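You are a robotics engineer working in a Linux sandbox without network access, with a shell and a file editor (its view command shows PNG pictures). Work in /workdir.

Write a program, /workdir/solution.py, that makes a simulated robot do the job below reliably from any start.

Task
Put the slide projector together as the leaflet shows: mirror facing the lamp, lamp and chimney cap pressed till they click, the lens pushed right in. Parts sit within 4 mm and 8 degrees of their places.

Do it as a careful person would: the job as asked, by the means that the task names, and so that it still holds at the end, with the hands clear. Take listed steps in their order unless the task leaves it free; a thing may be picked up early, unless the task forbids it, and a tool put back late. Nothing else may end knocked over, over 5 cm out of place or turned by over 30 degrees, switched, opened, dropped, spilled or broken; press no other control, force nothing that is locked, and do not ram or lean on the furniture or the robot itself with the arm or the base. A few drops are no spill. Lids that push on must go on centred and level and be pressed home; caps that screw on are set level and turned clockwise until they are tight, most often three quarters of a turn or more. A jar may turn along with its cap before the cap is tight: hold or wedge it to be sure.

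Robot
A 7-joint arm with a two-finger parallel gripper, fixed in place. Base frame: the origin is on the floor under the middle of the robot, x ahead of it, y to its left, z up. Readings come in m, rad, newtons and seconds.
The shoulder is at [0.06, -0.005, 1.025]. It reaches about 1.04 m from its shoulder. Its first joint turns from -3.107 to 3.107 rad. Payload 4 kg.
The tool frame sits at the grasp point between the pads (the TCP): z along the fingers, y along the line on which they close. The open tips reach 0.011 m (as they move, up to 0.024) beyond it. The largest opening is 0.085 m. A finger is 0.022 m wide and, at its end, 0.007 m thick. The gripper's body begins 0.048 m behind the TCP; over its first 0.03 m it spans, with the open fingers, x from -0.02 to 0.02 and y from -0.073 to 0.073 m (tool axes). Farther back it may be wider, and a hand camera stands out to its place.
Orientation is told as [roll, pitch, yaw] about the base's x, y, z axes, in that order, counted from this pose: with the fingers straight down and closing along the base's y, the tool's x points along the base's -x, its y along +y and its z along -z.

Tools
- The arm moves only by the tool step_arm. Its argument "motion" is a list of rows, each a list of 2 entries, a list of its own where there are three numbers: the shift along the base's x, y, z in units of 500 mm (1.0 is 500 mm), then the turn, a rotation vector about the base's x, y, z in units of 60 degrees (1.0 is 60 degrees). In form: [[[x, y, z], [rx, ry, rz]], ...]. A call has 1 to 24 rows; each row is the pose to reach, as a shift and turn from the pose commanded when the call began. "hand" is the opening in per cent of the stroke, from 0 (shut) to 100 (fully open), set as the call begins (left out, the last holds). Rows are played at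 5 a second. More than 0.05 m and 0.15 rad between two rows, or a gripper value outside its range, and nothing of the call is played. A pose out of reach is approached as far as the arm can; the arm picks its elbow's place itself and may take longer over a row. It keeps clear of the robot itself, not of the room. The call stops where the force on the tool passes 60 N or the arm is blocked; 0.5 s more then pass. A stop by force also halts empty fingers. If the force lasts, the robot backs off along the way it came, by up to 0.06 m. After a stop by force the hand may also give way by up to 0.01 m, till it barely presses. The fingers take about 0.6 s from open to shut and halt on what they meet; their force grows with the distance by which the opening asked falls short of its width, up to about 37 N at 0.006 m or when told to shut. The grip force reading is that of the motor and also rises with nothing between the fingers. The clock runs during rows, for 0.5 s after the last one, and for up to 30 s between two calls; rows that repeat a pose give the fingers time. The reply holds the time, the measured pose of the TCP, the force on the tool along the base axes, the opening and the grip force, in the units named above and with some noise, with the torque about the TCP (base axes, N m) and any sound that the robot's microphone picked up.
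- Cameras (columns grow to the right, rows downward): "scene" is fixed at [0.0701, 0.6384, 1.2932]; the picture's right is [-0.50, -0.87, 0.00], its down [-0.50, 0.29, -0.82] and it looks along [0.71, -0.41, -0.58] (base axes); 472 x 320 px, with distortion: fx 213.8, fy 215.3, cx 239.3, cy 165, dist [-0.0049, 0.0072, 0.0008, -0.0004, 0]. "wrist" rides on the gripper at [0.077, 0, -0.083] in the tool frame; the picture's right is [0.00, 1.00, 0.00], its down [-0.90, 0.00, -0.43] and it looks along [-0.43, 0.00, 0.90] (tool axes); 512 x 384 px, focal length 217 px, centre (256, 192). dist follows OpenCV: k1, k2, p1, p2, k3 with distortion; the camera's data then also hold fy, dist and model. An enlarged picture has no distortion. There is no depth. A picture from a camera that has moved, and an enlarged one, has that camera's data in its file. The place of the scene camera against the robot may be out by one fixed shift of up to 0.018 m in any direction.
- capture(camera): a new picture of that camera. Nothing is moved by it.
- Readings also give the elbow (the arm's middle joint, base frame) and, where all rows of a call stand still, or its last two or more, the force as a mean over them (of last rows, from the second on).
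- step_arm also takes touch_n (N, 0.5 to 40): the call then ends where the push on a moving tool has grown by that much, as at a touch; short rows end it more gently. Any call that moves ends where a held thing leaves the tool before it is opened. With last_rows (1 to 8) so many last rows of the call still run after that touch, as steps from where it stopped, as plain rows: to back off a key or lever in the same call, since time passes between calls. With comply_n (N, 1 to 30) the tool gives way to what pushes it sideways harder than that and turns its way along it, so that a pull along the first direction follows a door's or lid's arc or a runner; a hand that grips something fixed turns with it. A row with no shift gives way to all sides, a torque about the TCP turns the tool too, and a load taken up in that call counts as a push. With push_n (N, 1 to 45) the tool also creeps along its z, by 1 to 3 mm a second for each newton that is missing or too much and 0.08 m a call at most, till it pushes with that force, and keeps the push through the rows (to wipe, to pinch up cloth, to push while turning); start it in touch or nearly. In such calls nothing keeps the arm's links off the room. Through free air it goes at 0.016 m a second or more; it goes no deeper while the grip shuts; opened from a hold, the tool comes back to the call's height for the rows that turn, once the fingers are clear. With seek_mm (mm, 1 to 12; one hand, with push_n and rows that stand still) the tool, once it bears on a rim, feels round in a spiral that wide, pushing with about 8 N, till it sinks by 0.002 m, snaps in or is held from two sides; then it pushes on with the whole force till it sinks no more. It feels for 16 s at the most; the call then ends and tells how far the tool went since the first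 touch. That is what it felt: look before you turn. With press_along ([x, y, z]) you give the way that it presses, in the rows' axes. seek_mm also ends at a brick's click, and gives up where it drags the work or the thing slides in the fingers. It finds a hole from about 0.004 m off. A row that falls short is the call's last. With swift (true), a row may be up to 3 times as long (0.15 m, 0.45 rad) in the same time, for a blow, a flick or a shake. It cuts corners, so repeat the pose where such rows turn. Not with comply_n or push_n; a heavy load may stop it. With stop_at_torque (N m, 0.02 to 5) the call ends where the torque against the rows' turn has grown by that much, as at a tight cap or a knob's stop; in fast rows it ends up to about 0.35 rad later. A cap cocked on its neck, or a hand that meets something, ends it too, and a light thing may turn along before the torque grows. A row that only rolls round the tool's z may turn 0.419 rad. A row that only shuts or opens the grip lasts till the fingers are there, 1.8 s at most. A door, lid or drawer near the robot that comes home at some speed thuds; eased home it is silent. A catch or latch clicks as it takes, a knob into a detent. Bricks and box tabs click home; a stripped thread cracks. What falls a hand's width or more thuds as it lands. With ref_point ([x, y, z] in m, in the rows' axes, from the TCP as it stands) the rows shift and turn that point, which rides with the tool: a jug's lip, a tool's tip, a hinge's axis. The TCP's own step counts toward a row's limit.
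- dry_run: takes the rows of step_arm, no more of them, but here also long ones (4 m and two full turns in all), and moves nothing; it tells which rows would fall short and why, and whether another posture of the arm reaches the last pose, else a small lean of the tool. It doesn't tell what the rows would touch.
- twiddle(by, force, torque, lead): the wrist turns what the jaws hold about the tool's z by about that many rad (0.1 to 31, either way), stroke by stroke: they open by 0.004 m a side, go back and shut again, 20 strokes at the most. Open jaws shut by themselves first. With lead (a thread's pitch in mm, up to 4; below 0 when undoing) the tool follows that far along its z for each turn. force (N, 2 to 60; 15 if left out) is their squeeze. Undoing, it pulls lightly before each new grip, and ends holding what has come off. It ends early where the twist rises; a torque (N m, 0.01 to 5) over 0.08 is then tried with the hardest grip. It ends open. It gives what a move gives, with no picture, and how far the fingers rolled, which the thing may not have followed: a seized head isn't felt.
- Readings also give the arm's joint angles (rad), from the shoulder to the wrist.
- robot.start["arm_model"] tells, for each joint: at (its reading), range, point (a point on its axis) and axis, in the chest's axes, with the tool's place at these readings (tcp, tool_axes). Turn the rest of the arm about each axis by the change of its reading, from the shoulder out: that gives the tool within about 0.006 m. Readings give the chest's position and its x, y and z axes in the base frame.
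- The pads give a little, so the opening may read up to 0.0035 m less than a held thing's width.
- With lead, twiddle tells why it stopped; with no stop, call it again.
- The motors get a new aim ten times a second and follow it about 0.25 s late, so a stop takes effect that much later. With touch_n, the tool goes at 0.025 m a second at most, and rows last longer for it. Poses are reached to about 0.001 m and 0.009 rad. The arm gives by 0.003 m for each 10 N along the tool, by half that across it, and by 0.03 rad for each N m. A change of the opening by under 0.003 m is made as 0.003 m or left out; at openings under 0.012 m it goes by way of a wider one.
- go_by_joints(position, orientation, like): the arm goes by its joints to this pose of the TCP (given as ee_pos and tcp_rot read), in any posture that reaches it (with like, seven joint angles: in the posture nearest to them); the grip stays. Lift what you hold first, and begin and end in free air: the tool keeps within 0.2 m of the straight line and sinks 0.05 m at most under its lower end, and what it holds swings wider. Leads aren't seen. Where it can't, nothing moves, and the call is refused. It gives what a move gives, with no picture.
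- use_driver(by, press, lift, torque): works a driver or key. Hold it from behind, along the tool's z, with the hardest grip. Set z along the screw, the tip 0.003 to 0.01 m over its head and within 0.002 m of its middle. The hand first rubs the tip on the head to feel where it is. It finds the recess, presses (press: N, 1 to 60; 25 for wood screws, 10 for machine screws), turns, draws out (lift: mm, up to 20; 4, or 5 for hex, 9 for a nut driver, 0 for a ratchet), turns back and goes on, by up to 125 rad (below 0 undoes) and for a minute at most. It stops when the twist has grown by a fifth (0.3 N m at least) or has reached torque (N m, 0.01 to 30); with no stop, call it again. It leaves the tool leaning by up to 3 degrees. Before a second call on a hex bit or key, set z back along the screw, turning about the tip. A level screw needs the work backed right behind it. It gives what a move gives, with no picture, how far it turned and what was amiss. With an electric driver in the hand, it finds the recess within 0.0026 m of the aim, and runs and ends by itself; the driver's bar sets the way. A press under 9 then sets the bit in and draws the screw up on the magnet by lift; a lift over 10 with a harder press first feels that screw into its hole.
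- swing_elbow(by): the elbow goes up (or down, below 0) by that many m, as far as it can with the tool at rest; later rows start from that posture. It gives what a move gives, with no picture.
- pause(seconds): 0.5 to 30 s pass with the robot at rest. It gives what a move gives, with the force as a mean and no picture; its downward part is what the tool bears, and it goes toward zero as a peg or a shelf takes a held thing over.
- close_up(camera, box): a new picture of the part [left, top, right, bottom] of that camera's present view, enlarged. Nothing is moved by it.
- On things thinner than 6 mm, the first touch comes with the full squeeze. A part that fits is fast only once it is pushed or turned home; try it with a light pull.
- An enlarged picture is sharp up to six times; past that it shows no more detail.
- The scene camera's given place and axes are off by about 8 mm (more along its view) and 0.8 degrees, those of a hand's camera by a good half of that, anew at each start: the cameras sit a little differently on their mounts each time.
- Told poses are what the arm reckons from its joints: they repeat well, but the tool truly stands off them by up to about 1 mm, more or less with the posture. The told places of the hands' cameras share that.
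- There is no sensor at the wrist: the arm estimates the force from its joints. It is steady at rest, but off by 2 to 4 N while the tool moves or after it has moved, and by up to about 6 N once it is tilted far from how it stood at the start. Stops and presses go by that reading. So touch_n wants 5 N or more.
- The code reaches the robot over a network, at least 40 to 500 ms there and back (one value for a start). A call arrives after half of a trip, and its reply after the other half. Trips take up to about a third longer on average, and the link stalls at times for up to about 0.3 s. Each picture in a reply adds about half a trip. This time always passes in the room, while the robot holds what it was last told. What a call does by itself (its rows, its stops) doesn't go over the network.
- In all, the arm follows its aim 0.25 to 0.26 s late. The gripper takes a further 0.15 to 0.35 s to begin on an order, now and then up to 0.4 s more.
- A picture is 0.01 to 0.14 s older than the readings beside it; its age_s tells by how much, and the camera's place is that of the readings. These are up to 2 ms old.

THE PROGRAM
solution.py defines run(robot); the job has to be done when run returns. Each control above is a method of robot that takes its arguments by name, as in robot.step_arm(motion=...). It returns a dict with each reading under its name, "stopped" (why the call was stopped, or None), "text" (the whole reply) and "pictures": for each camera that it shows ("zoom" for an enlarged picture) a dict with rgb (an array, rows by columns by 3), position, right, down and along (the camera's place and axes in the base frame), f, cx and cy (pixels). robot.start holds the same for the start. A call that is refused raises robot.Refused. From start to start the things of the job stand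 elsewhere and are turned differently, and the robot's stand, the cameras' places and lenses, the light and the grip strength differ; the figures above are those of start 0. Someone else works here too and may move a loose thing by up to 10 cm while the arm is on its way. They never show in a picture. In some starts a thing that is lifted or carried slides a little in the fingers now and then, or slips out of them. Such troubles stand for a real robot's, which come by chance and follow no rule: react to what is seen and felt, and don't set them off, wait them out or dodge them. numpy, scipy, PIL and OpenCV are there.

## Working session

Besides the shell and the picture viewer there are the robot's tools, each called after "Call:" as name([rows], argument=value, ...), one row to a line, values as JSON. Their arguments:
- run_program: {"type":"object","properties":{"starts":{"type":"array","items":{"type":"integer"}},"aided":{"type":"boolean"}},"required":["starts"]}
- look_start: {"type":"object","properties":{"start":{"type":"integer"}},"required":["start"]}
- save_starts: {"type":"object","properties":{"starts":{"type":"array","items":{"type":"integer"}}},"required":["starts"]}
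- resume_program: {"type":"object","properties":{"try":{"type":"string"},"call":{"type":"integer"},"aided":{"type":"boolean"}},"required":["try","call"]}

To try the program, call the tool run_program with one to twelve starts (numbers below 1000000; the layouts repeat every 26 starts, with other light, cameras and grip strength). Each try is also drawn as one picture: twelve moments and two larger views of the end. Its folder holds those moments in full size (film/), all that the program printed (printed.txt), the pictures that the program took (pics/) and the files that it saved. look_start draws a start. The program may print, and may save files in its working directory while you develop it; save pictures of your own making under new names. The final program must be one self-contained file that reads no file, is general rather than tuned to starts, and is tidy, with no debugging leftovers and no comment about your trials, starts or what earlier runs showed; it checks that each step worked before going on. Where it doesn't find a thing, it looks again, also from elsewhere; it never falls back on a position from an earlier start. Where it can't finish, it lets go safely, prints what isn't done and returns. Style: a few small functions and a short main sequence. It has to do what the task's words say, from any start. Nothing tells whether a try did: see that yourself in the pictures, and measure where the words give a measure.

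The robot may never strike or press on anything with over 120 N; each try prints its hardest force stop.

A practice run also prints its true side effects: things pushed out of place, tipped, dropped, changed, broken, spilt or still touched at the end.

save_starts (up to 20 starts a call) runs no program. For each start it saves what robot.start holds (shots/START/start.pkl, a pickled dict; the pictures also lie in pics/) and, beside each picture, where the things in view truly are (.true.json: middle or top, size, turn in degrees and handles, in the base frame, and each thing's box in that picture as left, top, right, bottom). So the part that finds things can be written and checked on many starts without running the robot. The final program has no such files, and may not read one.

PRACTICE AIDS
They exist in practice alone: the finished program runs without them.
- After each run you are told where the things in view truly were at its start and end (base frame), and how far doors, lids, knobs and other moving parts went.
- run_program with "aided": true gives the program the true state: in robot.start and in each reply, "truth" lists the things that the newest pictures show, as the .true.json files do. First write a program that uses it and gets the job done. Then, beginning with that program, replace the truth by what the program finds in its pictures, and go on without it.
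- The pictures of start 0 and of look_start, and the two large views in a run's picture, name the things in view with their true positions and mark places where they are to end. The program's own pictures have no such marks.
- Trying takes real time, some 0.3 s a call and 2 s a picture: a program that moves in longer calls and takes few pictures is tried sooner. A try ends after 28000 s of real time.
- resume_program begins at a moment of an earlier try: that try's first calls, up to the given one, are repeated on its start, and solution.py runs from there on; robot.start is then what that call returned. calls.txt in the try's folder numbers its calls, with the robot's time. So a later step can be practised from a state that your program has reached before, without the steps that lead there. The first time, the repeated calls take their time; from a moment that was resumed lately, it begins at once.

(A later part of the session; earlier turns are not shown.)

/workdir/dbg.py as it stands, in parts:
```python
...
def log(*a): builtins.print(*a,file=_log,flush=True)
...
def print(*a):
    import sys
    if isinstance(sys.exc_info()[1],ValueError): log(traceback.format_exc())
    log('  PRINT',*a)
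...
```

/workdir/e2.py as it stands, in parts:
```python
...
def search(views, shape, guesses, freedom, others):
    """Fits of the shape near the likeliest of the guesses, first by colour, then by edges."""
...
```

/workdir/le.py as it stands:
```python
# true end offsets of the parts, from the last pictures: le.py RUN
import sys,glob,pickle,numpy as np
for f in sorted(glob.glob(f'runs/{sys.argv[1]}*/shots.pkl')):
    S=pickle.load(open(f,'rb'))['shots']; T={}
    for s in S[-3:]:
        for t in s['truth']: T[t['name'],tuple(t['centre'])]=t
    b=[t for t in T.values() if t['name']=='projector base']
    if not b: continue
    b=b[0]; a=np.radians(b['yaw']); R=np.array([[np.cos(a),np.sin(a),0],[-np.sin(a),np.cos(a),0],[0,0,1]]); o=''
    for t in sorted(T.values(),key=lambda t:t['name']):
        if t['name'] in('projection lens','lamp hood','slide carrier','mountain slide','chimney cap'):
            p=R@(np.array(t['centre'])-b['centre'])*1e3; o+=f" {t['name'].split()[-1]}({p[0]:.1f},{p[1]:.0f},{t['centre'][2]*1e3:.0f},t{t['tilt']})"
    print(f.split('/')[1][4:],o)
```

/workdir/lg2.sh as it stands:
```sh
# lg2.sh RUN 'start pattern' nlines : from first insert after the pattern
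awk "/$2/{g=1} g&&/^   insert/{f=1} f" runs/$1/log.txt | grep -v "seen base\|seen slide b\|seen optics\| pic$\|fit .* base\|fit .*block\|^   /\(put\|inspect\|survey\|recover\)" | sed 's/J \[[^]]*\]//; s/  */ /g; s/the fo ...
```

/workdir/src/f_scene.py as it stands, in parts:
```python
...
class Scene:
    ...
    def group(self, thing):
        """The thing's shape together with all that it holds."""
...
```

```bash
cd /workdir && python3 cm.py 036 && python3 le.py 036 && sh lg2.sh 036_start67 '== mirror' 50
```

```text
## start54 lamp: lamp.13(0,0°) lamp.13(0,0°) 12* mirr: mirr.64(5,0°)<slid[-1.0,1.0,4.4]err[0.4,-0.8,0.5]> mirr.63(5,1°)<slid[-0.4,0.3,3.6]err[0.1,-0.1,1.5]> heat filt: S12[1.6,-0.3,3.6] f:hood-.00 f:chimcap-.00 hood: base.26(1,0°) 12 chim cap: 12* firs slid: S firs.56(4,2°) |press firs.62(5,1°) firs.62(5,2°) seco slid: 1 base.25(0,0°) |press[1.6,-0.1,0.5] lens:  END 915s
## start56 lamp: base.07(2,0°) !!the base is not where it was!! f:base-.03 lamp: lamp.23(1,0°) lamp.17(0,0°) lamp.17(0,0°) 123* mirr: S mirr.61(4,2°) rear cond: [0.4,-1.6,1.0] heat filt: S12 f:optibloc-.00 f:hood-.02 hood: 12 chim cap: 123* slid carr: 1 seco slid:  seco.27(0,0°) lens:   !!the lens sits askew!! f:slidbloc+.18 f:lens-.11 !!the lens is not in sight!! f:slidbloc+.18 f:lens-.08 !!the lens is not in sight!! lens: PLAN- PLAN- !!the lens cannot be brought home from where it!! f:slidbloc+.18 f:lens+.10 lens:[3.8,0.3,1.1] f:optibloc-.00 END 1179s
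## start58 lamp: lamp.25(1,0°) lamp.17(0,0°) lamp.18(1,0°) 12* heat filt: S123 heat.72(5,2°) heat.71(5,1°) hood: 12[1.7,-0.7,1.4] chim cap: 123* slid carr: 1 seco slid:  seco.62(4,1°) |press lens:  END 908s
## start61 lamp: lamp.16(1,0°) lamp.16(1,0°) 123* heat filt: S12 f:hood-.00 hood: [0.8,-1.8,1.8] chim cap: 12* slid carr: 1 firs slid:  |press lens:  END 864s
## start64 lamp: lamp.21(0,0°) lamp.21(0,0°) lamp.17(0,0°) lamp.23(3,0°) 1* mirr: mirr.76(4,0°)<slid[0.9,-0.3,3.5]err[-0.7,0.2,0.6]> mirr.68(4,0°) heat filt:<slid[0.9,-0.6,3.9]err[-0.0,0.7,-0.6]><slid[0.8,-1.0,3.7]err[0.1,1.1,-0.5]> S12 hood: 12[0.2,2.1,1.1] chim cap: S* seco slid:<slid[0.0,-0.7,4.9]err[0.9,0.7,-2.1]><slid[-0.4,-0.0,5.0]err[1.6,0.1,-2.7]>  seco.64(5,1°) lens:  END 874s
## start65 f:leaf+.18 lamp: lamp.25(2,0°) lamp.25(2,0°) lamp.25(1,0°) lamp.19(0,0°) lamp.19(0,0°) 12* mirr: 123 mirr.71(4,2°) mirr.71(4,2°) fron cond: !!row 5: the held thing left the tool!! fron cond:<slid[-0.4,-0.4,6.1]err[0.2,0.3,-5.8]> 123 heat filt: S12 hood: 12 chim cap: chim.00(0,0°) !!the chimney cap is not where it was!! chim cap: * slid carr: 1 lens: S END 1063s
## start66 lamp: lamp.19(0,0°) lamp.19(0,0°) 123* heat filt: S12 |press[0.8,2.1,3.3] chim cap: 12* slid carr: 1 firs slid: S[1.1,2.0,1.2] seco slid: S1 lens:  base.29(0,0°) END 946s
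## start67 lamp: lamp.21(2,1°) lamp.23(2,1°) lamp.18(0,0°) lamp.18(0,0°) lamp.24(0,0°) lamp.24(0,0°) !!row 5: the held thing left the tool!! lamp: lamp.23(0,0°) lamp.23(0,0°) lamp.24(0,0°) lamp.24(0,0°)<slid[-3.6,0.2,2.8]err[2.8,-0.6,-2.7]><slid[-2.7,0.2,3.1]err[2.0,-0.7,-3.1]> S*[0.3,-3.4,0.3] mirr: S mirr.64(3,5°) mirr.65(2,5°) !!the mirror sits askew!! mirr:[3.4,2.4,5.3] heat filt: S chim cap: S12* slid carr: 1 firs slid:<slid[-2.3,-0.9,-0.2]err[2.6,0.8,-2.2]> seco slid:<slid[-2.0,-1.2,4.5]err[2.7,1.2,-2.2]><slid[-2.3,-0.8,5.1]err[3.8,0.6,-4.7]> lens:  END 972s
## start70 lamp: PLAN> lamp.22(0,0°) lamp.23(0,1°) lamp.22(0,0°) lamp.22(0,0°) lamp.20(1,1°) lamp.21(1,1°)  123*[0.3,-3.0,0.2] mirr:  |press heat filt: 12 hood: PLAN>  [1.8,0.6,0.6] chim cap: 123* slid carr: 1 lens:  END 992s
## start71 lamp: lamp.14(1,0°) lamp.16(1,0°) 12*[0.4,-1.9,0.9] rear cond: 123 rear.57(4,1°) rear.57(4,1°) heat filt: 12[0.9,2.4,0.6] hood: 12 chim cap: 12* firs slid: [0.8,1.9,1.0] lens:  END 801s
## start73 lamp: lamp.14(0,1°) lamp.14(0,1°) 12* heat filt: 12 hood: 12 chim cap: 12* slid carr: 1 firs slid: S seco slid: S lens:  END 881s
## start75 lamp: lamp.24(2,1°) lamp.22(0,1°) lamp.21(0,0°) lamp.21(0,0°) 12*[0.9,-4.8,1.3] heat filt: 12 f:hood+.19 hood: 12[0.7,1.9,0.4] chim cap: 123* firs slid: S !!the first slide sits askew!! firs slid:[4.4,8.4,0.8] seco slid: S1 lens:  END 911s
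start54  cap(-66.6,0,858,t0) hood(-37.6,1,809,t0) slide(65.3,-1,794,t0) slide(65.9,-63,794,t2) lens(113.6,0,793,t2) carrier(65.6,-32,777,t0)
start56  cap(-66.2,-0,858,t0) hood(-37.1,0,809,t0) slide(66.6,-1,794,t0) slide(66.2,-62,794,t0) lens(114.5,-0,793,t6) carrier(66.4,-31,777,t0)
start58  cap(-67.1,-1,858,t0) hood(-36.9,0,809,t0) slide(65.7,0,794,t0) slide(66.5,-61,794,t0) lens(113.4,0,793,t5) carrier(66.4,-30,777,t0)
start61  cap(-66.9,0,858,t0) hood(-37.1,-0,809,t0) slide(65.7,-1,794,t0) slide(64.8,-63,794,t0) lens(114.2,-1,793,t1) carrier(65.3,-32,777,t0)
start64  cap(-64.9,0,858,t0) hood(-35.2,-0,809,t0) slide(66.3,-0,794,t0) slide(68.2,-62,794,t0) lens(115.1,1,793,t0) carrier(67.2,-31,777,t0)
start65  cap(-65.0,-0,858,t0) hood(-36.0,-0,809,t0) slide(66.0,0,794,t0) slide(67.2,-62,794,t0) lens(114.1,-0,793,t5) carrier(66.1,-31,777,t0)
start66  cap(-66.6,-0,858,t0) hood(-36.9,-0,809,t0) slide(66.0,1,794,t0) slide(66.4,-62,794,t0) lens(113.7,1,793,t2) carrier(65.9,-30,777,t0)
start67  cap(-66.1,1,858,t0) hood(-36.1,1,809,t0) slide(65.1,-1,794,t0) slide(65.8,-63,794,t0) lens(113.2,-1,793,t5) carrier(65.0,-32,777,t0)
start70  cap(-67.0,0,858,t0) hood(-37.8,0,809,t0) slide(66.4,-1,794,t0) slide(66.2,-63,794,t0) lens(113.8,1,793,t2) carrier(65.8,-31,777,t0)
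start71  cap(-67.1,1,858,t0) hood(-37.6,0,809,t0) slide(64.9,-1,794,t0) slide(64.9,-62,794,t0) lens(114.1,-0,793,t7) carrier(64.9,-31,777,t0)
start73  cap(-66.4,-0,858,t0) hood(-37.2,0,809,t0) slide(65.8,-1,794,t0) slide(65.9,-62,794,t0) lens(114.2,0,793,t2) carrier(65.7,-31,777,t0)
start75  cap(-66.7,0,858,t0) hood(-37.3,1,809,t0) slide(66.7,-0,794,t0) slide(66.1,-63,794,t0) lens(114.2,0,793,t1) carrier(65.8,-31,777,t0)
 insert
 #84 229.6s 2 touch_n=7 [479.8 98. 828.4] [ 0. 0. -87.] F [-2. 3.2 -1.8] w 50.0 stopped in row 1: 
 #85 247.9s 2 push_n=10 seek_mm=4 [475.9 95.4 813.6] [ 2. 1. -86.] F [10.9 -1.5 5.7] w 50.0 the tool went since the first touch: [-0.0035, -0.0028, 0.0004]
 /insert [ 3.5 -0.4 2.4]
 #86 250.0s 2 hand=75.0 [476.2 95.4 813.7] [ 2. 1. -86.] F [-0.7 0.5 -0.5] w 63.5 
 #87 251.8s 5 [464.9 96.1 847.7] [ 1. 1. -86.] F [-1.4 3. -2.3] w 63.5 
 inspect
 fit 0.64 [-0.9 1.9 2.6 0.3 -5.2 0. ] 94 mirror
 fit 0.65 [-1.1 2.2 2.5 0.8 -5. -0.2] 94 mirror
 fit 0.64 [ 1.4 3.2 2.8 -0.6 -2.9 -0.8] 94 mirror
 seen mirror err [ 0.4 0.4 -0.6] yaw -0.7 tilt 5.2/6 0.6s
 !! TROUBLE the mirror sits askew
 PRINT Trouble: the mirror sits askew
 recover
 #89 254.8s 3 [465.1 96.7 907.9] [ 1. 1. -86.] F [-1. 1. -2.6] w 63.5 
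 #90 256.8s 6 [ 497.1 103.3 1074.2] [ -1. 0. -87.] F [-1.4 1.2 -0.9] w 63.5 
 survey
 #91 258.4s 2 hand=100.0 [ 497.1 103.2 1074. ] [ -1. 0. -87.] F [-1.1 1.1 -0.8] w 85.3 
 #92 263.0s go_by_joints [ 482.5 -248.7 1126.4] [ -0. 20. 149.] F [-0.6 1.6 -0.6] w 85.3 
 #93 264.2s 2 [ 482.4 -248.6 1126.2] [ -0. 20. 149.] F [-0.5 1.1 -0.9] w 85.3 
 #95 266.7s 5 [ 619.8 -173.9 1139.4] [ -0. 32. 163.] F [-1.4 1.1 -1. ] w 85.3 
 #97 270.1s 10 [ 620.3 174. 1139.4] [ 0. 32. -162.] F [-1.5 1.9 -0.9] w 85.3 
 #99 272.5s 5 [ 482.7 247.9 1125.9] [ 0. 20. -149.] F [-1.5 0.9 -3.3] w 85.3 
 find base 0 True 0.40 level err [0.7 0.1 0.4] yaw -0.3 tilt 0.1/0 0.7s
 find leaflet 0 True 0.62 level 0.3s
 find slide block 0 True 0.36 level err [ 1.3 -0.8 -4.3] yaw 0.2 tilt 0.1/0 0.4s
 find optics block 0 True 0.47 level err [ 1. -0.5 -0.6] yaw -0.2 tilt 0.1/0 0.3s
 find hood 0 True 0.52 level err [ 1.3 -0.5 -0.5] yaw -0.1 tilt 0.1/0 0.4s
 find chimney cap 0 True 0.57 level err [ 1.2 -0.9 0.3] yaw 168.1 tilt 0.0/0 0.3s
 #101 280.1s 15 [451.4 94.2 928.8] [-10. 2. 113.] F [-0.5 1.7 -1.9] w 85.3 
 #103 283.6s 11 [451.4 93.5 928.9] [ -0. 10. -167.] F [1.1 0.9 0.2] w 85.3 
 #105 287.2s 11 [451.7 93.9 929.1] [ 10. 2. -86.] F [-0.4 0.3 -1.6] w 85.3 
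 find mirror 1 True 0.27 base err [ 1.2 -0.1 -2.2] yaw -0.1 tilt 1.5/6 11.7s
== mirror (459s real)
 INSTALLED mirror [3.4 2.4 5.3] False
== rear condenser (459s real)
 plan rear condenser True (49.3, 0.0, array([ 0., 0., -1.]), 'base', np.float64(0.1)) 0.0s
 pick
 #107 302.0s 9 [515.9 376.9 860.3] [ 0. -0. -113.] F [ 1.1 -0.5 -1. ] w 85.3 
 #108 303.6s swing_elbow by=0.2 [515.9 376.7 860.4] [ 0. 0. -113.] F [-0.2 0.4 -2.8] w 85.3 out of reach, approached as far as the arm can: row 1
 fit 0.70 [-0.3 0.4 0. 0. 0. -0. ] 80 hood
 seen hood err [ 1. -0.1 -0.5] yaw -0.2 tilt 0.1/0 0.1s
 fit 0.67 [ 0.1 0.1 -0. 0. -0. -0. ] 140 rear condenser
 seen rear condenser err [ 0.9 -0. -0.1] yaw -0.2 tilt 0.2/0 0.1s
 #110 306.9s 2 hand=74.2 [516.5 376.7 860.5] [ 0. 0. -113.] F [-0.2 1.4 -2.2] w 63.3 
 #111 308.7s 2 touch_n=14 [515.9 377. 839.9] [ 0. -0. -113.] F [-1.1 -0.4 -1.2] w 63.3 
 fit 0.66 [ 0.4 0.5 -0. 0.7 -0.5 -0.1] 140 rear condenser
 seen rear condenser err [ 1.2 0.1 -0.1] yaw -0.3 tilt 1.0/0 0.2s
 #113 311.8s 3 touch_n=10 [515.6 376.6 809.5] [ 0. 1. -113.] F [-1.6 1.6 0.4] w 63.3 
 #114 313.9s 2 hand=0.0 [515.6 376.7 809.9] [ 0. 1. -113.] F [-1.2 1.3 0.4] w 50.0 
```

```bash
cd /workdir && sh lg2.sh 036_start56 '== lens' 45; echo; sh lg2.sh 036_start75 '== first slide' 60
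```

```text
 insert
 #263 583.8s 3 touch_n=7 [365.4 32.9 807.1] [ -0. 14. -27.] F [-2. 0.3 -0.2] w 39.7 stopped in row 3: 
 #264 584.8s 2 touch_n=10 [365.4 32.8 807. ] [ -0. 14. -27.] F [-8.6 5.6 1.5] w 39.7 
 /insert [0.8 3.1 0.4]
 #265 586.5s 2 hand=63.0 [365.4 32.8 807. ] [ -0. 14. -27.] F [-1. -1.4 -1.6] w 53.1 
 #266 588.1s 5 [370.4 31.1 847. ] [ -0. 14. -27.] F [-0.4 -0.5 -0.6] w 53.1 
 inspect
 fit 0.51 [-3. 1.5 -0.3 0.4 0.6 -0.3] 85 lens
 fit 0.50 [-0.3 0.2 -0. 0.3 0.5 -0.2] 85 lens
 fit 0.49 [-0.3 -0.4 -0.7 0.4 0.3 -0.3] 85 lens
 seen lens err [1.5 0.9 0.7] yaw -2.8 tilt 89.2/2 0.5s
 plan lens True (39.5, 0.55, array([0.9, 0.2, 0.3]), 'base', np.float64(1.1)) 0.2s
 pick
 #268 591.4s 4 [370.3 43.1 919.7] [-16. 15. -31.] F [-0.3 -0.4 -0.4] w 53.1 
 #269 592.7s swing_elbow by=0.2 [370.7 43.1 919.4] [-16. 15. -31.] F [-0.6 -0.2 -1.3] w 53.1 out of reach, approached as far as the arm can: row 1
 fit 0.43 [ 0.6 -0.3 -0. -0.1 -0.3 0.2] 86 lens
 seen lens err [1.4 1. 0.5] yaw -4.0 tilt 89.5/2 0.1s
 #271 595.1s 2 hand=62.7 [370.7 43.1 919.4] [-16. 15. -31.] F [-0.6 -0.1 -1.3] w 53.1 
 #272 599.3s 4 touch_n=14 [370.4 43.8 836.4] [-16. 15. -31.] F [-1. -1.5 -0.2] w 53.1 
 fit 0.47 [-0.1 -0. 0. 0. 0.1 0. ] 85 lens
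 seen lens err [1.3 1. 0.6] yaw -3.8 tilt 89.4/2 0.1s
 #274 602.1s 3 touch_n=10 [366.7 37.2 807.1] [-16. 15. -31.] F [-0.2 -2.1 -1.6] w 53.1 
 #275 604.1s 2 hand=0.0 [366.7 37.2 807.3] [-16. 15. -31.] F [-0.1 -2.2 -0.9] w 39.9 
 #276 606.2s 7 [324.3 59. 807.1] [-16. 15. -31.] F [-0.3 -1.2 -1.9] w 39.9 
 /pick 
 put
 #277 608.3s 7 [376.9 57.9 921.8] [-16. 15. -32.] F [-1.5 -1.4 -1.7] w 39.9 
 fit 0.53 [-1.1 -0.7 1.6 -0.2 0.4 0.7] 76 lens
 hold lens slid [-0.3 -1.8 0.5] err [-0.7 1.5 0.9] .4] yaw 17.6 tilt 89.6/3
 #279 611.0s 4 [327. 58.2 923.3] [-16. 14. -31.] F [ 1.6 0.6 -1.5] w 39.9 
 #280 616.5s 4 touch_n=14 [326.6 58.4 808.7] [-16. 14. -31.] F [ 0.1 -1.2 -1.7] w 39.9 
 fit 0.60 [-0.7 -1.2 0.9 -0.4 0.3 1.3] 159 lens
 hold lens slid [-0.1 -1.8 0.2] err [-0.6 1.3 0.6] ] yaw 115.5 tilt 90.1/3
 #282 618.3s 2 touch_n=8 [331.3 55.8 808. ] [-16. 15. -30.] F [-0.1 -0.1 -1.5] w 39.9 
 insert
 #283 621.1s 3 touch_n=7 [368.2 36.3 807.7] [-16. 15. -30.] F [-2.1 -0.8 -1.1] w 39.9 stopped in row 3: 
 #284 622.2s 2 touch_n=10 [368.2 36.2 807.8] [-16. 15. -30.] F [-5.9 2.5 -0.4] w 39.9 
 /insert [1. 1. 0.7]
 #285 624.0s 2 hand=63.2 [368.2 36.2 807.7] [-16. 15. -30.] F [-1.7 -0.4 -1.2] w 54.4 
 #286 625.7s 5 [375.9 44.3 846.1] [-16. 15. -30.] F [-0.7 -0.8 -2.1] w 54.4 
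 inspect
 fit 0.50 [-1.6 0.5 -0.6 0.4 0.6 0.1] 67 lens
 fit 0.48 [-0.6 0.2 -0.2 0.2 0.3 0.3] 75 lens
 fit 0.65 [ 0.1 -1.3 -2.9 1.6 -0.4 -0.3] 66 lens
 seen lens err [ 1. -0.7 -2.8] yaw -47.2 tilt 88.9/6 0.4s

 insert
 #210 461.2s 2 touch_n=7 [729.3 56.1 861.3] [ 0. 14. -109.] F [-1.2 1. 1. ] w 2.8 stopped in row 1: 
 #211 469.5s 2 push_n=10 seek_mm=4 [729.2 59.6 832. ] [ 1. 14. -109.] F [-0.7 1.2 2.7] w 2.8 the tool went since the first touch: [-0.0003, 0.0034, -0.0294] stopped in ro
 /insert [3.4 7.9 0.7]
 #212 471.1s 2 hand=18.8 [731.3 58.4 832.6] [ 1. 14. -109.] F [ 2.9 -0.3 0.7] w 15.5 
 #213 472.8s 5 [728.1 60.1 871.8] [ 1. 14. -109.] F [-1. 1.7 -0.7] w 16.1 
 inspect
 fit 0.54 [ 0. 0.3 0. -0.3 0.3 -0. ] 221 slide carrier
 seen slide carrier err [-0.3 -0.9 -0.8] yaw 0.3 tilt 0.4/0 0.2s
 fit 0.47 [ 0. 0.2 -0. -1.2 -0. -0.3] 58 first slide
 fit 0.39 [-0.1 0.1 0.1 -0.3 -0.4 -0.3] 66 first slide
 fit 0.55 [ 0.3 0.8 0.4 -0.2 0.2 -0. ] 48 first slide
 seen first slide err [1.1 3.2 8.8] yaw 0.0 tilt 1.2/0 0.4s
 !! TROUBLE the first slide sits askew
 PRINT Trouble: the first slide sits askew
 recover
 #215 475.7s 4 [728.8 59.2 955. ] [ 1. 14. -109.] F [-0.8 0.5 -0.6] w 16.1 
 #216 478.0s 8 [ 507.4 40.1 1073.5] [ 0. -0. -109.] F [-0.6 0.6 -1.3] w 16.1 
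 survey
 #217 480.1s 2 hand=100.0 [ 508. 40. 1074.1] [ 0. -0. -109.] F [ 0. 0.1 -1. ] w 85.3 
 #218 483.8s go_by_joints [ 481.3 -248.1 1126. ] [ -0. 20. 149.] F [ 0.2 1.4 -0.2] w 85.3 
 #219 484.9s 2 [ 481.6 -247.7 1125.9] [ -0. 20. 150.] F [ 0.1 1.4 -0.1] w 85.3 
 #221 486.9s 5 [ 619. -173.4 1138.8] [ 0. 32. 163.] F [-0.8 0.4 -1.4] w 85.3 
 #223 489.8s 10 [ 619.5 174.2 1139. ] [ 0. 32. -162.] F [-1.2 0.6 0.8] w 85.3 
 #225 491.7s 5 [ 481.4 247. 1126.2] [ 0. 20. -150.] F [ 0. 0.8 -0.1] w 85.3 
 find base 0 True 0.35 level err [ 0. -0.4 0.4] yaw 0.2 tilt 0.2/0 1.0s
 find leaflet 0 True 0.61 level 0.3s
 find slide block 0 True 0.41 level err [ 0.3 -1. -4.5] yaw 0.2 tilt 0.1/0 0.4s
 find optics block 0 True 0.44 level err [ 0.1 -0.5 -0.5] yaw -0.1 tilt 0.1/0 0.3s
 #227 498.9s 16 [706.5 62.5 928.6] [-10. 1. 105.] F [-1.8 2.4 0.4] w 85.3 
 #229 502.1s 11 [706.7 63. 928.5] [ 0. 10. -174.] F [-0.9 0.7 -0.3] w 85.3 
 #231 505.3s 11 [707.2 62.9 928.4] [ 10. 2. -94.] F [-0.7 1.2 -0.4] w 85.3 
 find first slide 1 True 0.25 slide carrier err [ 0.3 -0.8 0.1] yaw -179.8 tilt 0.2/0 10.1s
== first slide (756s real)
 INSTALLED first slide [4.4 8.4 0.8] False
== second slide (756s real)
 plan second slide True (3, 0.0, array([ 0. , 0.3, -1. ]), 'slide carrier', np.float64(0.93)) 0.0s
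 pick
 #233 520.1s 17 [ 685.5 -341.6 902.5] [ 0. 15. 145.] F [ 0.1 1.5 -0.4] w 85.3 
 fit 0.53 [-0.7 -0.7 0. 1.1 -0.7 0.1] 48 second slide
 seen second slide err [-0.1 -1. -0.4] yaw 0.3 tilt 1.3/3 0.1s
 #235 522.7s 2 hand=19.9 [ 685.5 -341.6 902.5] [ 0. 15. 145.] F [ 0.3 1.6 -0.5] w 16.4 
 #236 526.6s 3 touch_n=14 [ 684.2 -342.9 824.9] [ -1. 15. 145.] F [-0.2 0.5 1.3] w 16.4 
 fit 0.67 [-0. -0. 0. 0.1 -0.1 0.1] 74 second slide
 seen second slide err [-0.4 -0.8 -0.4] yaw 0.3 tilt 1.4/3 0.1s
 #238 529.5s 3 touch_n=10 [ 683.4 -343.2 794.6] [ -1. 15. 145.] F [-0.6 1.6 1. ] w 16.4 
 #239 531.0s 2 hand=0.0 [ 683.4 -343.2 794.6] [ -1. 15. 145.] F [0.5 2.3 1.8] w 2.8 
 #240 532.6s 5 [ 683.5 -343.2 819.2] [ -1. 15. 145.] F [ 0.2 0.3 -0.9] w 2.8 
 /pick 
 put
 #241 535.7s 11 [ 712.9 -141.7 939.7] [ -0. 10. -168.] F [-0.3 2. 1. ] w 2.8 
 #242 538.5s 11 [749.6 118.7 940.4] [ 0. 15. -109.] F [-0.9 -1.5 0.5] w 2.8 
 fit 0.55 [ 0.3 -0.2 0. 0.1 -0.2 0.1] 68 slide carrier
 seen slide carrier err [ 0.4 -1.1 -0.8] yaw 0.4 tilt 0.3/0 0.1s
 fit 0.49 [ 1.8 -0.1 -1. 0. 0.7 -0. ] 50 second slide
 hold second slide slid [ 1.4 -0.5 -0.8] err [ 0.1 0.4 -0.2] 0.3] yaw 0.3 tilt 0.4/0
 #244 544.5s 3 touch_n=14 [749.1 117. 865. ] [ 0. 14. -109.] F [-0.3 -0.3 1.3] w 2.8 
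 fit 0.55 [ 1.7 -0.1 -0.8 0.1 0.8 -0.1] 104 second slide
 hold second slide slid [ 1.1 -0.4 0.2] err [ 0.3 0.3 -1. ] 1.1] yaw 0.3 tilt 0.1/1
 fit 0.64 [ 0. 0.2 0. -0.2 -0. -0. ] 37 slide carrier
```

```bash
cd /workdir && cat > sq.py <<'E'
import glob,re,numpy as np
np.set_printoptions(precision=1,suppress=True,linewidth=200)
def vec(l,k): return np.array([float(x) for x in re.findall(r'\[([^]]*)\]',l)[k].split()])
for f in sorted(glob.glob('runs/03[1-9]*/log.txt')):
    L=[l.strip() for l in open(f)]; part=''
    for i,l in enumerate(L):
        if l.startswith('=='): part=l[3:12]
        if 'seek_mm' in l:
            prev=[x for x in L[:i] if x.startswith('#') and ' pic' not in x][-1]
            nx=[x for x in L[i+1:i+30] if x.startswith('#') and ' pic' not in x][:6]
            t=float(l.split()[1][:-1])-float(prev.split()[1][:-1])
            g=[k for k,x in enumerate(nx) if 'hand=' in x]
            if not g or g[0]+1>=len(nx): continue
            k=g[0]; a=l if k==0 else nx[k-1]
            d1=vec(nx[k],0)-vec(a,0); d2=vec(nx[k+1],0)-vec(nx[k],0)
            if t>12 or np.linalg.norm(d1)>2 or np.linalg.norm(d2[:2])>4: print(f.split('/')[1][:12],part,f'{t:.0f}s',k,vec(l,0)-vec(prev,0),'F',vec(l,2),'grip',d1,'up',d2,re.sub(r'.*first touch: ','',l)[:70])
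E
python3 sq.py; grep -c seek_mm runs/03[1-9]*/log.txt | awk -F: '{s+=$2} END {print s}'; grep "#8[4-7] " runs/036_start67/log.txt
```

```text
031_start10 heat filt 16s 3 [-1.  -2.7 -7.8] F [0.6 0.5 0.3] grip [0. 0. 0.] up [-0.9 -0.3 37.4] [-0.0014, -0.003, -0.007] stopped in row 2: it sank and bears again, o
031_start10 lens  (78 20s 1 [ 5.  38.9  1.3] F [-4.  -9.4 -2.2] grip [ 0.1  0.  -0.1] up [ 1.9  4.5 41.3] [-0.005, 0.0054, 0.0011]
031_start11 second sl 19s 0 [ -0.1   0.1 -26.5] F [-1.1  1.2  8. ] grip [ 0.  -0.2  0.1] up [-2.3  0.7 34.7] [0.0004, 0.0, -0.0002]
031_start11 lens  (90 20s 1 [ 31.3 -21.2   0.3] F [-7.3  6.  -1.5] grip [ 0.1  0.1 -0.1] up [ 4.3 -3.8 42.6] [0.0003, -0.0043, 0.0008]
031_start14 heat filt 17s 4 [-2.9  0.1 -6.4] F [ 7.3 -5.3  6.4] grip [0.1 0.  0.2] up [-8.1  3.7 33.7] [-0.0029, 0.0002, -0.0066]
031_start21 heat filt 17s 0 [  1.3  -3.2 -10.5] F [-0.2  4.4  7.1] grip [0.1 0.  0.1] up [-2.7 -4.1 32.5] [0.0007, -0.0034, -0.0097]
031_start22 heat filt 14s 3 [-0.3  1.3 -8. ] F [-2.6 -3.3 -0.1] grip [0.  0.  0.1] up [-0.8  0.  36. ] [-0.0005, 0.0015, -0.0079] stopped in row 2: it sank and bears again, 
031_start6 heat filt 17s 4 [ -1.1   2.1 -10.7] F [-3.2 -2.8 10.2] grip [-0.1  0.1 -0.1] up [-2.   1.6 36.6] [-0.0012, 0.002, -0.0102]
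031_start7 heat filt 17s 0 [ 1.  -0.2 -9.4] F [-7.   3.1  9.6] grip [ 0.  -0.1  0. ] up [ 2.  -3.1 34.3] [0.0008, -0.0002, -0.0082]
032_start28 front con 18s 0 [  0.3   1.4 -16.8] F [-1.2 -5.9  5.6] grip [0.1 0.  0. ] up [-0.6  3.5 34.1] [0.0014, 0.0011, -0.0013]
032_start30 lamp  (15 18s 3 [ -0.3  -1.6 -12.7] F [1.4 8.  8.1] grip [-0.5 -0.6 -0.1] up [-4.8 -6.4 35.7] [-0.0008, -0.0015, 0.0]
032_start30 chimney c 17s 4 [-1.6 -1.6 -4. ] F [5.8 3.1 5.5] grip [0. 0. 0.] up [-3.7 -2.7 36.5] [-0.0012, -0.0018, -0.0036]
032_start35 heat filt 15s 3 [ -1.9   1.1 -10.2] F [-0.9  1.2  0.1] grip [0. 0. 0.] up [-0.9  0.5 36.6] [-0.0022, 0.0008, -0.0101] stopped in row 2: it sank and bears again, 
032_start39 heat filt 17s 4 [-0.9 -4.  -7. ] F [ 5.7 10.2  5. ] grip [0.1 0.  0.1] up [-6.4 -6.  33.4] [-0.0006, -0.0043, -0.0069]
032_start42 heat filt 14s 3 [-1.4 -0.4 -6. ] F [ 3.8 -0.5 -0.7] grip [-0.1  0.   0. ] up [-1.2 -0.6 35.7] [-0.0014, -0.0007, -0.0057] stopped in row 2: it sank and bears again,
032_start44 first sli 19s 0 [ -1.6  -4.6 -26.6] F [2.9 5.2 7.7] grip [ 0.5 -0.2  0.1] up [-3.8 -4.9 34. ] [-0.0011, -0.0042, 0.0008]
032_start45 heat filt 17s 4 [  2.5   0.7 -10.2] F [-1.4 -2.9  7.9] grip [-0.1  0.1  0. ] up [ 0.3  4.2 38.1] [0.0022, 0.0005, -0.0101]
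032_start45 second sl 19s 0 [ -4.    2.3 -26. ] F [ 1.8 -2.2  8.8] grip [ 0.1 -0.4  0.3] up [-2.7  3.1 33.3] [-0.0045, 0.0015, -0.0002]
032_start49 front con 18s 0 [ -3.    1.1 -14.8] F [-0.5 -4.4  8.1] grip [0.1 0.5 0. ] up [-2.7  5.  33.6] [-0.0033, 0.0006, -0.0005]
033_start52 hood  (52 17s 3 [ 0.5  0.6 -3.6] F [2.9 1.  6. ] grip [-0.2  0.1  0. ] up [-0.3 -0.9 38.1] [0.0002, 0.0006, -0.0037]
033_start57 first sli 19s 0 [  1.3   0.1 -32.9] F [0.7 8.4 5.7] grip [-0.1  0.   0. ] up [-3.2 -8.7 34.4] [0.001, -0.0009, 0.0007]
033_start59 lamp  (16 18s 3 [ -1.6  -2.8 -14.6] F [1.4 0.1 9.1] grip [0.  0.5 0. ] up [-2.6 -4.8 37.2] [-0.0018, -0.0024, 0.0]
033_start59 heat filt 17s 3 [ 0.9  1.8 -9.3] F [-3.7 -2.7 10. ] grip [0.  0.  0.1] up [ 0.5  0.  36.9] [0.0, 0.0018, -0.0082]
033_start59 first sli 20s 1 [  0.9  -1.1 -37.5] F [ 4.9 -5.   9.1] grip [ 0.  -0.1 -0.2] up [  0.4   0.  112.3] [-0.0001, -0.0012, -0.0003]
033_start60 front con 18s 3 [ -0.5  -2.1 -16.1] F [ 6.3 -1.   5.7] grip [ 0.1  0.4 -0.1] up [-7.7 -0.1 32.4] [-0.001, -0.0009, -0.0001]
033_start60 lens  (86 4s 1 [ 4.9 36.  -0.1] F [-1.2 -0.7 -2.1] grip [0.8 2.1 0.1] up [ 0.  -0.2 39.9] [0.005, 0.0354, -0.0003] stopped in row 2: it sank and bears again, or
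033_start62 heat filt 17s 3 [-2.3 -2.7 -7.4] F [0.  2.3 9.3] grip [0.  0.  0.1] up [-3.5 -2.2 35.6] [-0.0025, -0.0028, -0.0072]
033_start62 chimney c 18s 3 [-6.2  1.1 -2.3] F [ 5.4 -9.5 10.4] grip [ 0.1 -0.1 -0.1] up [-6.9  5.  35.3] [-0.0062, 0.0014, 0.0015]
033_start62 lens  (94 20s 1 [13.2 37.3  1.7] F [-6.6 -5.4 -9.6] grip [ 0.1  0.  -0.2] up [ 3.4  2.8 46.3] [0.0029, 0.0034, 0.001]
033_start69 heat filt 17s 3 [-1.1 -2.  -9.5] F [-1.   6.8  5.1] grip [-0.1  0.1  0. ] up [-2.8 -7.7 33.9] [-0.0011, -0.002, -0.009]
033_start72 heat filt 17s 3 [ 1.7  3.  -7.8] F [-13.   -5.   11.6] grip [0.  0.  0.1] up [ 4.6  2.2 36.9] [0.0012, 0.0031, -0.0075]
034_start3 slide car 17s 1 [-0.2  4.7 -1.2] F [5.6 2.1 4.5] grip [ 0.  -0.1 -0.1] up [  0.4   0.  140. ] [-0.0004, 0.0043, -0.0012]
034_start3 slide car 17s 1 [ 0.9  4.  -6.9] F [1.7 0.4 2.6] grip [-0.1 -0.1 -0.2] up [51.2 77.3 95.9] [0.001, 0.004, -0.0012]
035_start1 second sl 14s 0 [  4.    0.4 -28.6] F [-1.5 -1.4  0.8] grip [ 0.   0.1 -1.2] up [ 1.6  0.5 40.5] [0.0032, 0.0004, -0.0288] stopped in row 2: it sank and bears again, o
035_start3 first sli 7s 0 [ -2.2   2.8 -31.4] F [-1.  -0.5 -0.5] grip [ 2.1 -0.5  0.8] up [-2.7  0.2 39.1] [-0.0021, 0.0024, -0.0314] stopped in row 2: it sank and bears again, 
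036_start54 heat filt 17s 3 [ 2.2  0.5 -9.2] F [-1.4  0.1  7.5] grip [0. 0. 0.] up [-1.4 -0.9 35.4] [0.0023, 0.0006, -0.009]
036_start54 first sli 20s 0 [  2.1  -1.5 -28.1] F [0.5 1.1 0.5] grip [-1.5 -0.7  1. ] up [ 2.3  0.9 39. ] [0.0013, -0.002, -0.0281] stopped in row 2: it sank and bears again, o
036_start56 mirror  ( 18s 0 [ -2.8  -4.6 -14.1] F [1.5 0.6 5.4] grip [ 0.   0.  -0.1] up [-2.9 -0.3 35. ] [-0.0028, -0.0046, -0.0001]
036_start58 heat filt 17s 4 [ -1.    1.9 -10. ] F [ 0.8 -1.4  9.9] grip [0.  0.  0.1] up [-2.3  3.6 37. ] [-0.0011, 0.0022, -0.0092]
036_start64 heat filt 18s 3 [ -2.3   0.9 -10.4] F [ 4.7 -2.9  9.9] grip [0.  0.  0.1] up [-5.4  2.  34.6] [-0.0027, 0.0008, -0.0088]
036_start65 heat filt 18s 3 [-0.2 -0.8 -7.9] F [-2.8  3.6  8.9] grip [ 0.  -0.1  0.1] up [-1.6 -4.2 36.1] [-0.0005, -0.0008, -0.0077]
036_start65 lens  (98 7s 1 [ 1.4 37.1  2.4] F [-1.2 -3.2  0.3] grip [ 0.   0.  -0.1] up [ 0.3  4.8 40.9] [0.0015, 0.0369, 0.002] stopped in row 2: it sank and bears again, or 
036_start66 heat filt 18s 3 [ 2.2 -0.4 -8.4] F [-3.8  3.3  8.7] grip [ 0.1 -0.1  0.1] up [-0.6 -1.8 36.1] [0.0015, -0.0001, -0.0079]
036_start67 mirror  ( 18s 0 [ -3.9  -2.6 -14.8] F [10.9 -1.5  5.7] grip [0.3 0.  0.1] up [-11.3   0.7  34. ] [-0.0035, -0.0028, 0.0004]
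036_start73 first sli 5s 0 [  0.1   2.  -31.6] F [-0.3  0.7  1.2] grip [ 1.4 -2.3  0.1] up [-1.5  2.6 39.3] [0.0, 0.0017, -0.0314] stopped in row 2: it sank and bears again, or i
036_start75 first sli 8s 0 [ -0.1   3.5 -29.3] F [-0.7  1.2  2.7] grip [ 2.1 -1.2  0.6] up [-3.2  1.7 39.2] [-0.0003, 0.0034, -0.0294] stopped in row 2: it sank and bears again, 
83
  #84 229.6s 2 touch_n=7 [479.8  98.  828.4] [  0.   0. -87.] F [-2.   3.2 -1.8] w 50.0 J [-0.   0.6 -0.3  1.9  0.3  0.7  1.1] stopped in row 1: the force on the tool changed by as much as was asked; the commanded pose now lies on the row's line, as far along as the tool got
  #85 247.9s 2 push_n=10 seek_mm=4 [475.9  95.4 813.6] [  2.   1. -86.] F [10.9 -1.5  5.7] w 50.0 J [-0.   0.6 -0.3  1.9  0.3  0.6  1.1] the tool went since the first touch: [-0.0035, -0.0028, 0.0004]
  #86 250.0s 2 hand=75.0 [476.2  95.4 813.7] [  2.   1. -86.] F [-0.7  0.5 -0.5] w 63.5 J [-0.   0.6 -0.3  1.9  0.3  0.6  1.1]
  #87 251.8s 5 [464.9  96.1 847.7] [  1.   1. -86.] F [-1.4  3.  -2.3] w 63.5 J [-0.1  0.5 -0.4  1.9  0.3  0.7  1.2]
```

```bash
cd /workdir && sed -n 84,89p runs/036_start67/calls.txt | cut -c1-200; cat > solution.py <<'E'
import numpy as np
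def run(robot):
    def show(n,r): print(n,r['time_s'],np.round(np.array(r['ee_pos'])*1e3,1),np.degrees(r['tcp_rot']).round(1),r['contact_force'],r['stopped'])
    show('start',robot.start)
    z=[[0,0,0],[0,0,0]]
    show('comply',robot.step_arm(motion=[z]*5,comply_n=3))
    show('grip',robot.step_arm(motion=[z]*2,hand=75))
    show('up',robot.step_arm(motion=[[[0,0,k*0.02],[0,0,0]] for k in (1,2,3,4,4)]))
E
```

```text
84 229.6 s step_arm
85 247.9 s step_arm
86 250.0 s step_arm
87 251.8 s step_arm
88 252.0 s close_up
89 254.8 s step_arm
```

Call:
resume_program(try="036_start67", call=85)

```text
start 67: the program ran to its end; ended at 254 s after 3 calls; force stops 0; side effects: none; picture: runs/037_start67/film.png
truly, at the start (base frame, m): projector base middle [0.484, -0.002, 0.782], turned -87.0 degrees; lamp mirror middle [0.5, 0.342, 0.779], turned -113.0 degrees; condenser lens middle [0.515, 0.377, 0.779], turned -113.0 degrees; heat filter middle [0.47, 0.272, 0.779], turned -113.0 degrees; condenser lens middle [0.485, 0.307, 0.779], turned -113.0 degrees; lamp hood middle [0.711, 0.152, 0.785], turned -6.0 degrees; slide carrier middle [0.489, -0.29, 0.773], turned -77.0 degrees; mountain slide middle [0.51, -0.332, 0.769], turned -77.0 degrees; mountain slide middle [0.519, -0.369, 0.769], turned -77.0 degrees; projection lens middle [0.532, -0.425, 0.781], turned -77.0 degrees; projector lamp middle [0.508, 0.169, 0.753], turned 76.0 degrees; chimney cap middle [0.73, -0.252, 0.751], turned -24.0 degrees; slide block middle [0.517, -0.36, 0.754], turned -77.0 degrees
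truly, at the end (base frame, m): projector base middle [0.484, -0.002, 0.782], turned -87.0 degrees; lamp mirror middle [0.478, 0.098, 0.784], turned -87.0 degrees; condenser lens middle [0.515, 0.377, 0.779], turned -113.0 degrees; heat filter middle [0.47, 0.272, 0.779], turned -113.0 degrees; condenser lens middle [0.485, 0.307, 0.779], turned -113.0 degrees; lamp hood middle [0.711, 0.152, 0.785], turned -6.0 degrees; slide carrier middle [0.489, -0.29, 0.773], turned -77.0 degrees; mountain slide middle [0.51, -0.332, 0.769], turned -77.0 degrees; mountain slide middle [0.519, -0.369, 0.769], turned -77.0 degrees; projection lens middle [0.532, -0.425, 0.781], turned -77.0 degrees; projector lamp middle [0.48, 0.064, 0.784], turned 105.0 degrees; optics block middle [0.487, 0.311, 0.75], turned -113.0 degrees
start 247.9 [476.   95.5 813.7] [  2.3   0.7 -86.3] [10.9, -1.5, 5.7] None
comply 249.8 [476.   95.6 813.7] [  2.3   0.8 -86.3] [10.8, -1.5, 5.7] None
grip 251.8 [476.4  95.6 813.8] [  2.3   0.8 -86.3] [-0.6, 2.4, 0.0] None
up 253.6 [466.2  96.2 847.3] [  0.7   1.  -86.4] [-1.4, 1.3, -1.6] None
```

```bash
cd /workdir && cat > solution.py <<'E'
import numpy as np
def run(robot):
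    def show(n,r): print(n,r['time_s'],np.round(np.array(r['ee_pos'])*1e3,1),np.degrees(r['tcp_rot']).round(1),r['contact_force'],r['stopped'])
    show('start',robot.start)
    z=[[0,0,0],[0,0,0]]
    show('tiny',robot.step_arm(motion=[[[0,0,0.002],[0,0,0]]]*3))
    show('side',robot.step_arm(motion=[z]*8,push_n=1,press_along=[-1,0,0]))
    show('down',robot.step_arm(motion=[z]*8,push_n=2,press_along=[0,0,-1]))
    show('grip',robot.step_arm(motion=[z]*2,hand=75))
    show('pause',robot.pause(seconds=1))
    show('up',robot.step_arm(motion=[[[0,0,k*0.02],[0,0,0]] for k in (1,2,3,4,4)]))
E
```

```text
(no output)
```

Call:
resume_program(try="036_start67", call=85)

```text
start 67: the program ran to its end; ended at 260 s after 6 calls; force stops 0; side effects: none; picture: runs/038_start67/film.png
truly, at the start (base frame, m): projector base middle [0.484, -0.002, 0.782], turned -87.0 degrees; lamp mirror middle [0.5, 0.342, 0.779], turned -113.0 degrees; condenser lens middle [0.515, 0.377, 0.779], turned -113.0 degrees; heat filter middle [0.47, 0.272, 0.779], turned -113.0 degrees; condenser lens middle [0.485, 0.307, 0.779], turned -113.0 degrees; lamp hood middle [0.711, 0.152, 0.785], turned -6.0 degrees; slide carrier middle [0.489, -0.29, 0.773], turned -77.0 degrees; mountain slide middle [0.51, -0.332, 0.769], turned -77.0 degrees; mountain slide middle [0.519, -0.369, 0.769], turned -77.0 degrees; projection lens middle [0.532, -0.425, 0.781], turned -77.0 degrees; projector lamp middle [0.508, 0.169, 0.753], turned 76.0 degrees; chimney cap middle [0.73, -0.252, 0.751], turned -24.0 degrees; slide block middle [0.517, -0.36, 0.754], turned -77.0 degrees
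truly, at the end (base frame, m): projector base middle [0.484, -0.002, 0.782], turned -86.0 degrees; lamp mirror middle [0.477, 0.099, 0.784], turned -86.0 degrees; condenser lens middle [0.515, 0.377, 0.779], turned -113.0 degrees; heat filter middle [0.47, 0.272, 0.779], turned -113.0 degrees; condenser lens middle [0.485, 0.307, 0.779], turned -113.0 degrees; lamp hood middle [0.711, 0.152, 0.785], turned -6.0 degrees; slide carrier middle [0.489, -0.29, 0.773], turned -77.0 degrees; mountain slide middle [0.51, -0.332, 0.769], turned -77.0 degrees; mountain slide middle [0.519, -0.369, 0.769], turned -77.0 degrees; projection lens middle [0.532, -0.425, 0.781], turned -77.0 degrees; projector lamp middle [0.48, 0.064, 0.784], turned 105.0 degrees; optics block middle [0.487, 0.311, 0.75], turned -113.0 degrees
start 247.9 [476.   95.5 813.7] [  2.3   0.7 -86.3] [10.9, -1.5, 5.7] None
tiny 249.4 [475.9  95.6 813.6] [  2.2   0.8 -86.3] [8.9, -1.8, 4.1] None
side 251.8 [476.8  95.8 813.1] [  1.1   0.8 -86.3] [2.2, 1.7, 6.8] None
down 254.1 [476.6  95.8 813.2] [  1.3   0.8 -86.3] [3.3, 1.9, 1.9] None
grip 256.1 [476.6  95.8 813.2] [  1.3   0.7 -86.3] [-2.1, 3.7, -1.7] None
pause 257.9 [476.7  95.8 813.2] [  1.3   0.7 -86.3] [-2.1, 3.8, -1.7] None
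up 259.9 [472.   96.5 850.5] [  0.7   1.  -86.3] [-0.2, -0.2, -1.7] None
```

```bash
cd /workdir && cat > sq2.py <<'E'
import glob,re,numpy as np,collections
def vec(l,k): return np.array([float(x) for x in re.findall(r'\[([^]]*)\]',l)[k].split()])
R=collections.defaultdict(list)
for f in sorted(glob.glob('runs/03[1236]*/log.txt')):
    L=[l.strip() for l in open(f)]; part=''
    for i,l in enumerate(L):
        if l.startswith('=='): part=l[3:].split('(')[0].strip()
        if l=='insert':
            blk=[]
            for x in L[i+1:]:
                if not x.startswith('#'): break
                blk.append(x)
            if not x.startswith('/insert') or len(blk)<2: continue
            g=np.linalg.norm((vec(blk[0],0)-vec(blk[-1],0))[:2]) if part=='lens' else vec(blk[0],0)[2]-vec(blk[-1],0)[2]
            s=[b for b in blk if 'seek_mm' in b]
            tag=''
            if s:
                m=re.search(r'first touch: \[([^]]*)\]',s[0]); d=np.array([float(v) for v in m.group(1).split(',')])*1e3 if m else np.zeros(3)
                tag='S' if 'stopped' in s[0] else 's'; tag+=f'{np.linalg.norm(d[:2]) if part=="lens" else -d[2]:.0f}'
            R[part].append((g+vec(x,0)[1],tag))
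for p,v in R.items(): print(p,' '.join(f'{g:.0f}{t}' for g,t in sorted(v) if g>3))
E
python3 sq2.py
```

```text
lamp 3 6 13s-0 14S15 14s-0 15S15 16S15 18S14 19S16
rear condenser 6
heat filter 3 5 5 5 5 6 6 6 7 7 7 8 8 8s8 8s7 9s7 9s8 9s8 10s8 10S9 10S8 10s10 10S6 10S6 11S7 11s7 11s9 11s8 11s9 12S10 12s9 12s9 12s10 14s10 15S15 15S8 15S7 16S8 16S8 16S16
hood 6s4
chimney cap 4 4S-0 4s4 5S5 5S6 5s-2 7S7 8S8
slide carrier 15S13 16S15
lens 3 3 36s7 36s4 37S36 37s4 38S37 40S37
first slide 13 36s-1 36S26 36s-1 37S26 37S29 37S26 37S26 38S31 38S31 38S27 38S28
second slide 13 14 15 36S31 36s0 37S27 37S24 37s0 37S28 38S28 40S30
front condenser 7 13s0 15s1 17s0
mirror 4 4 13s0 14s-0
```

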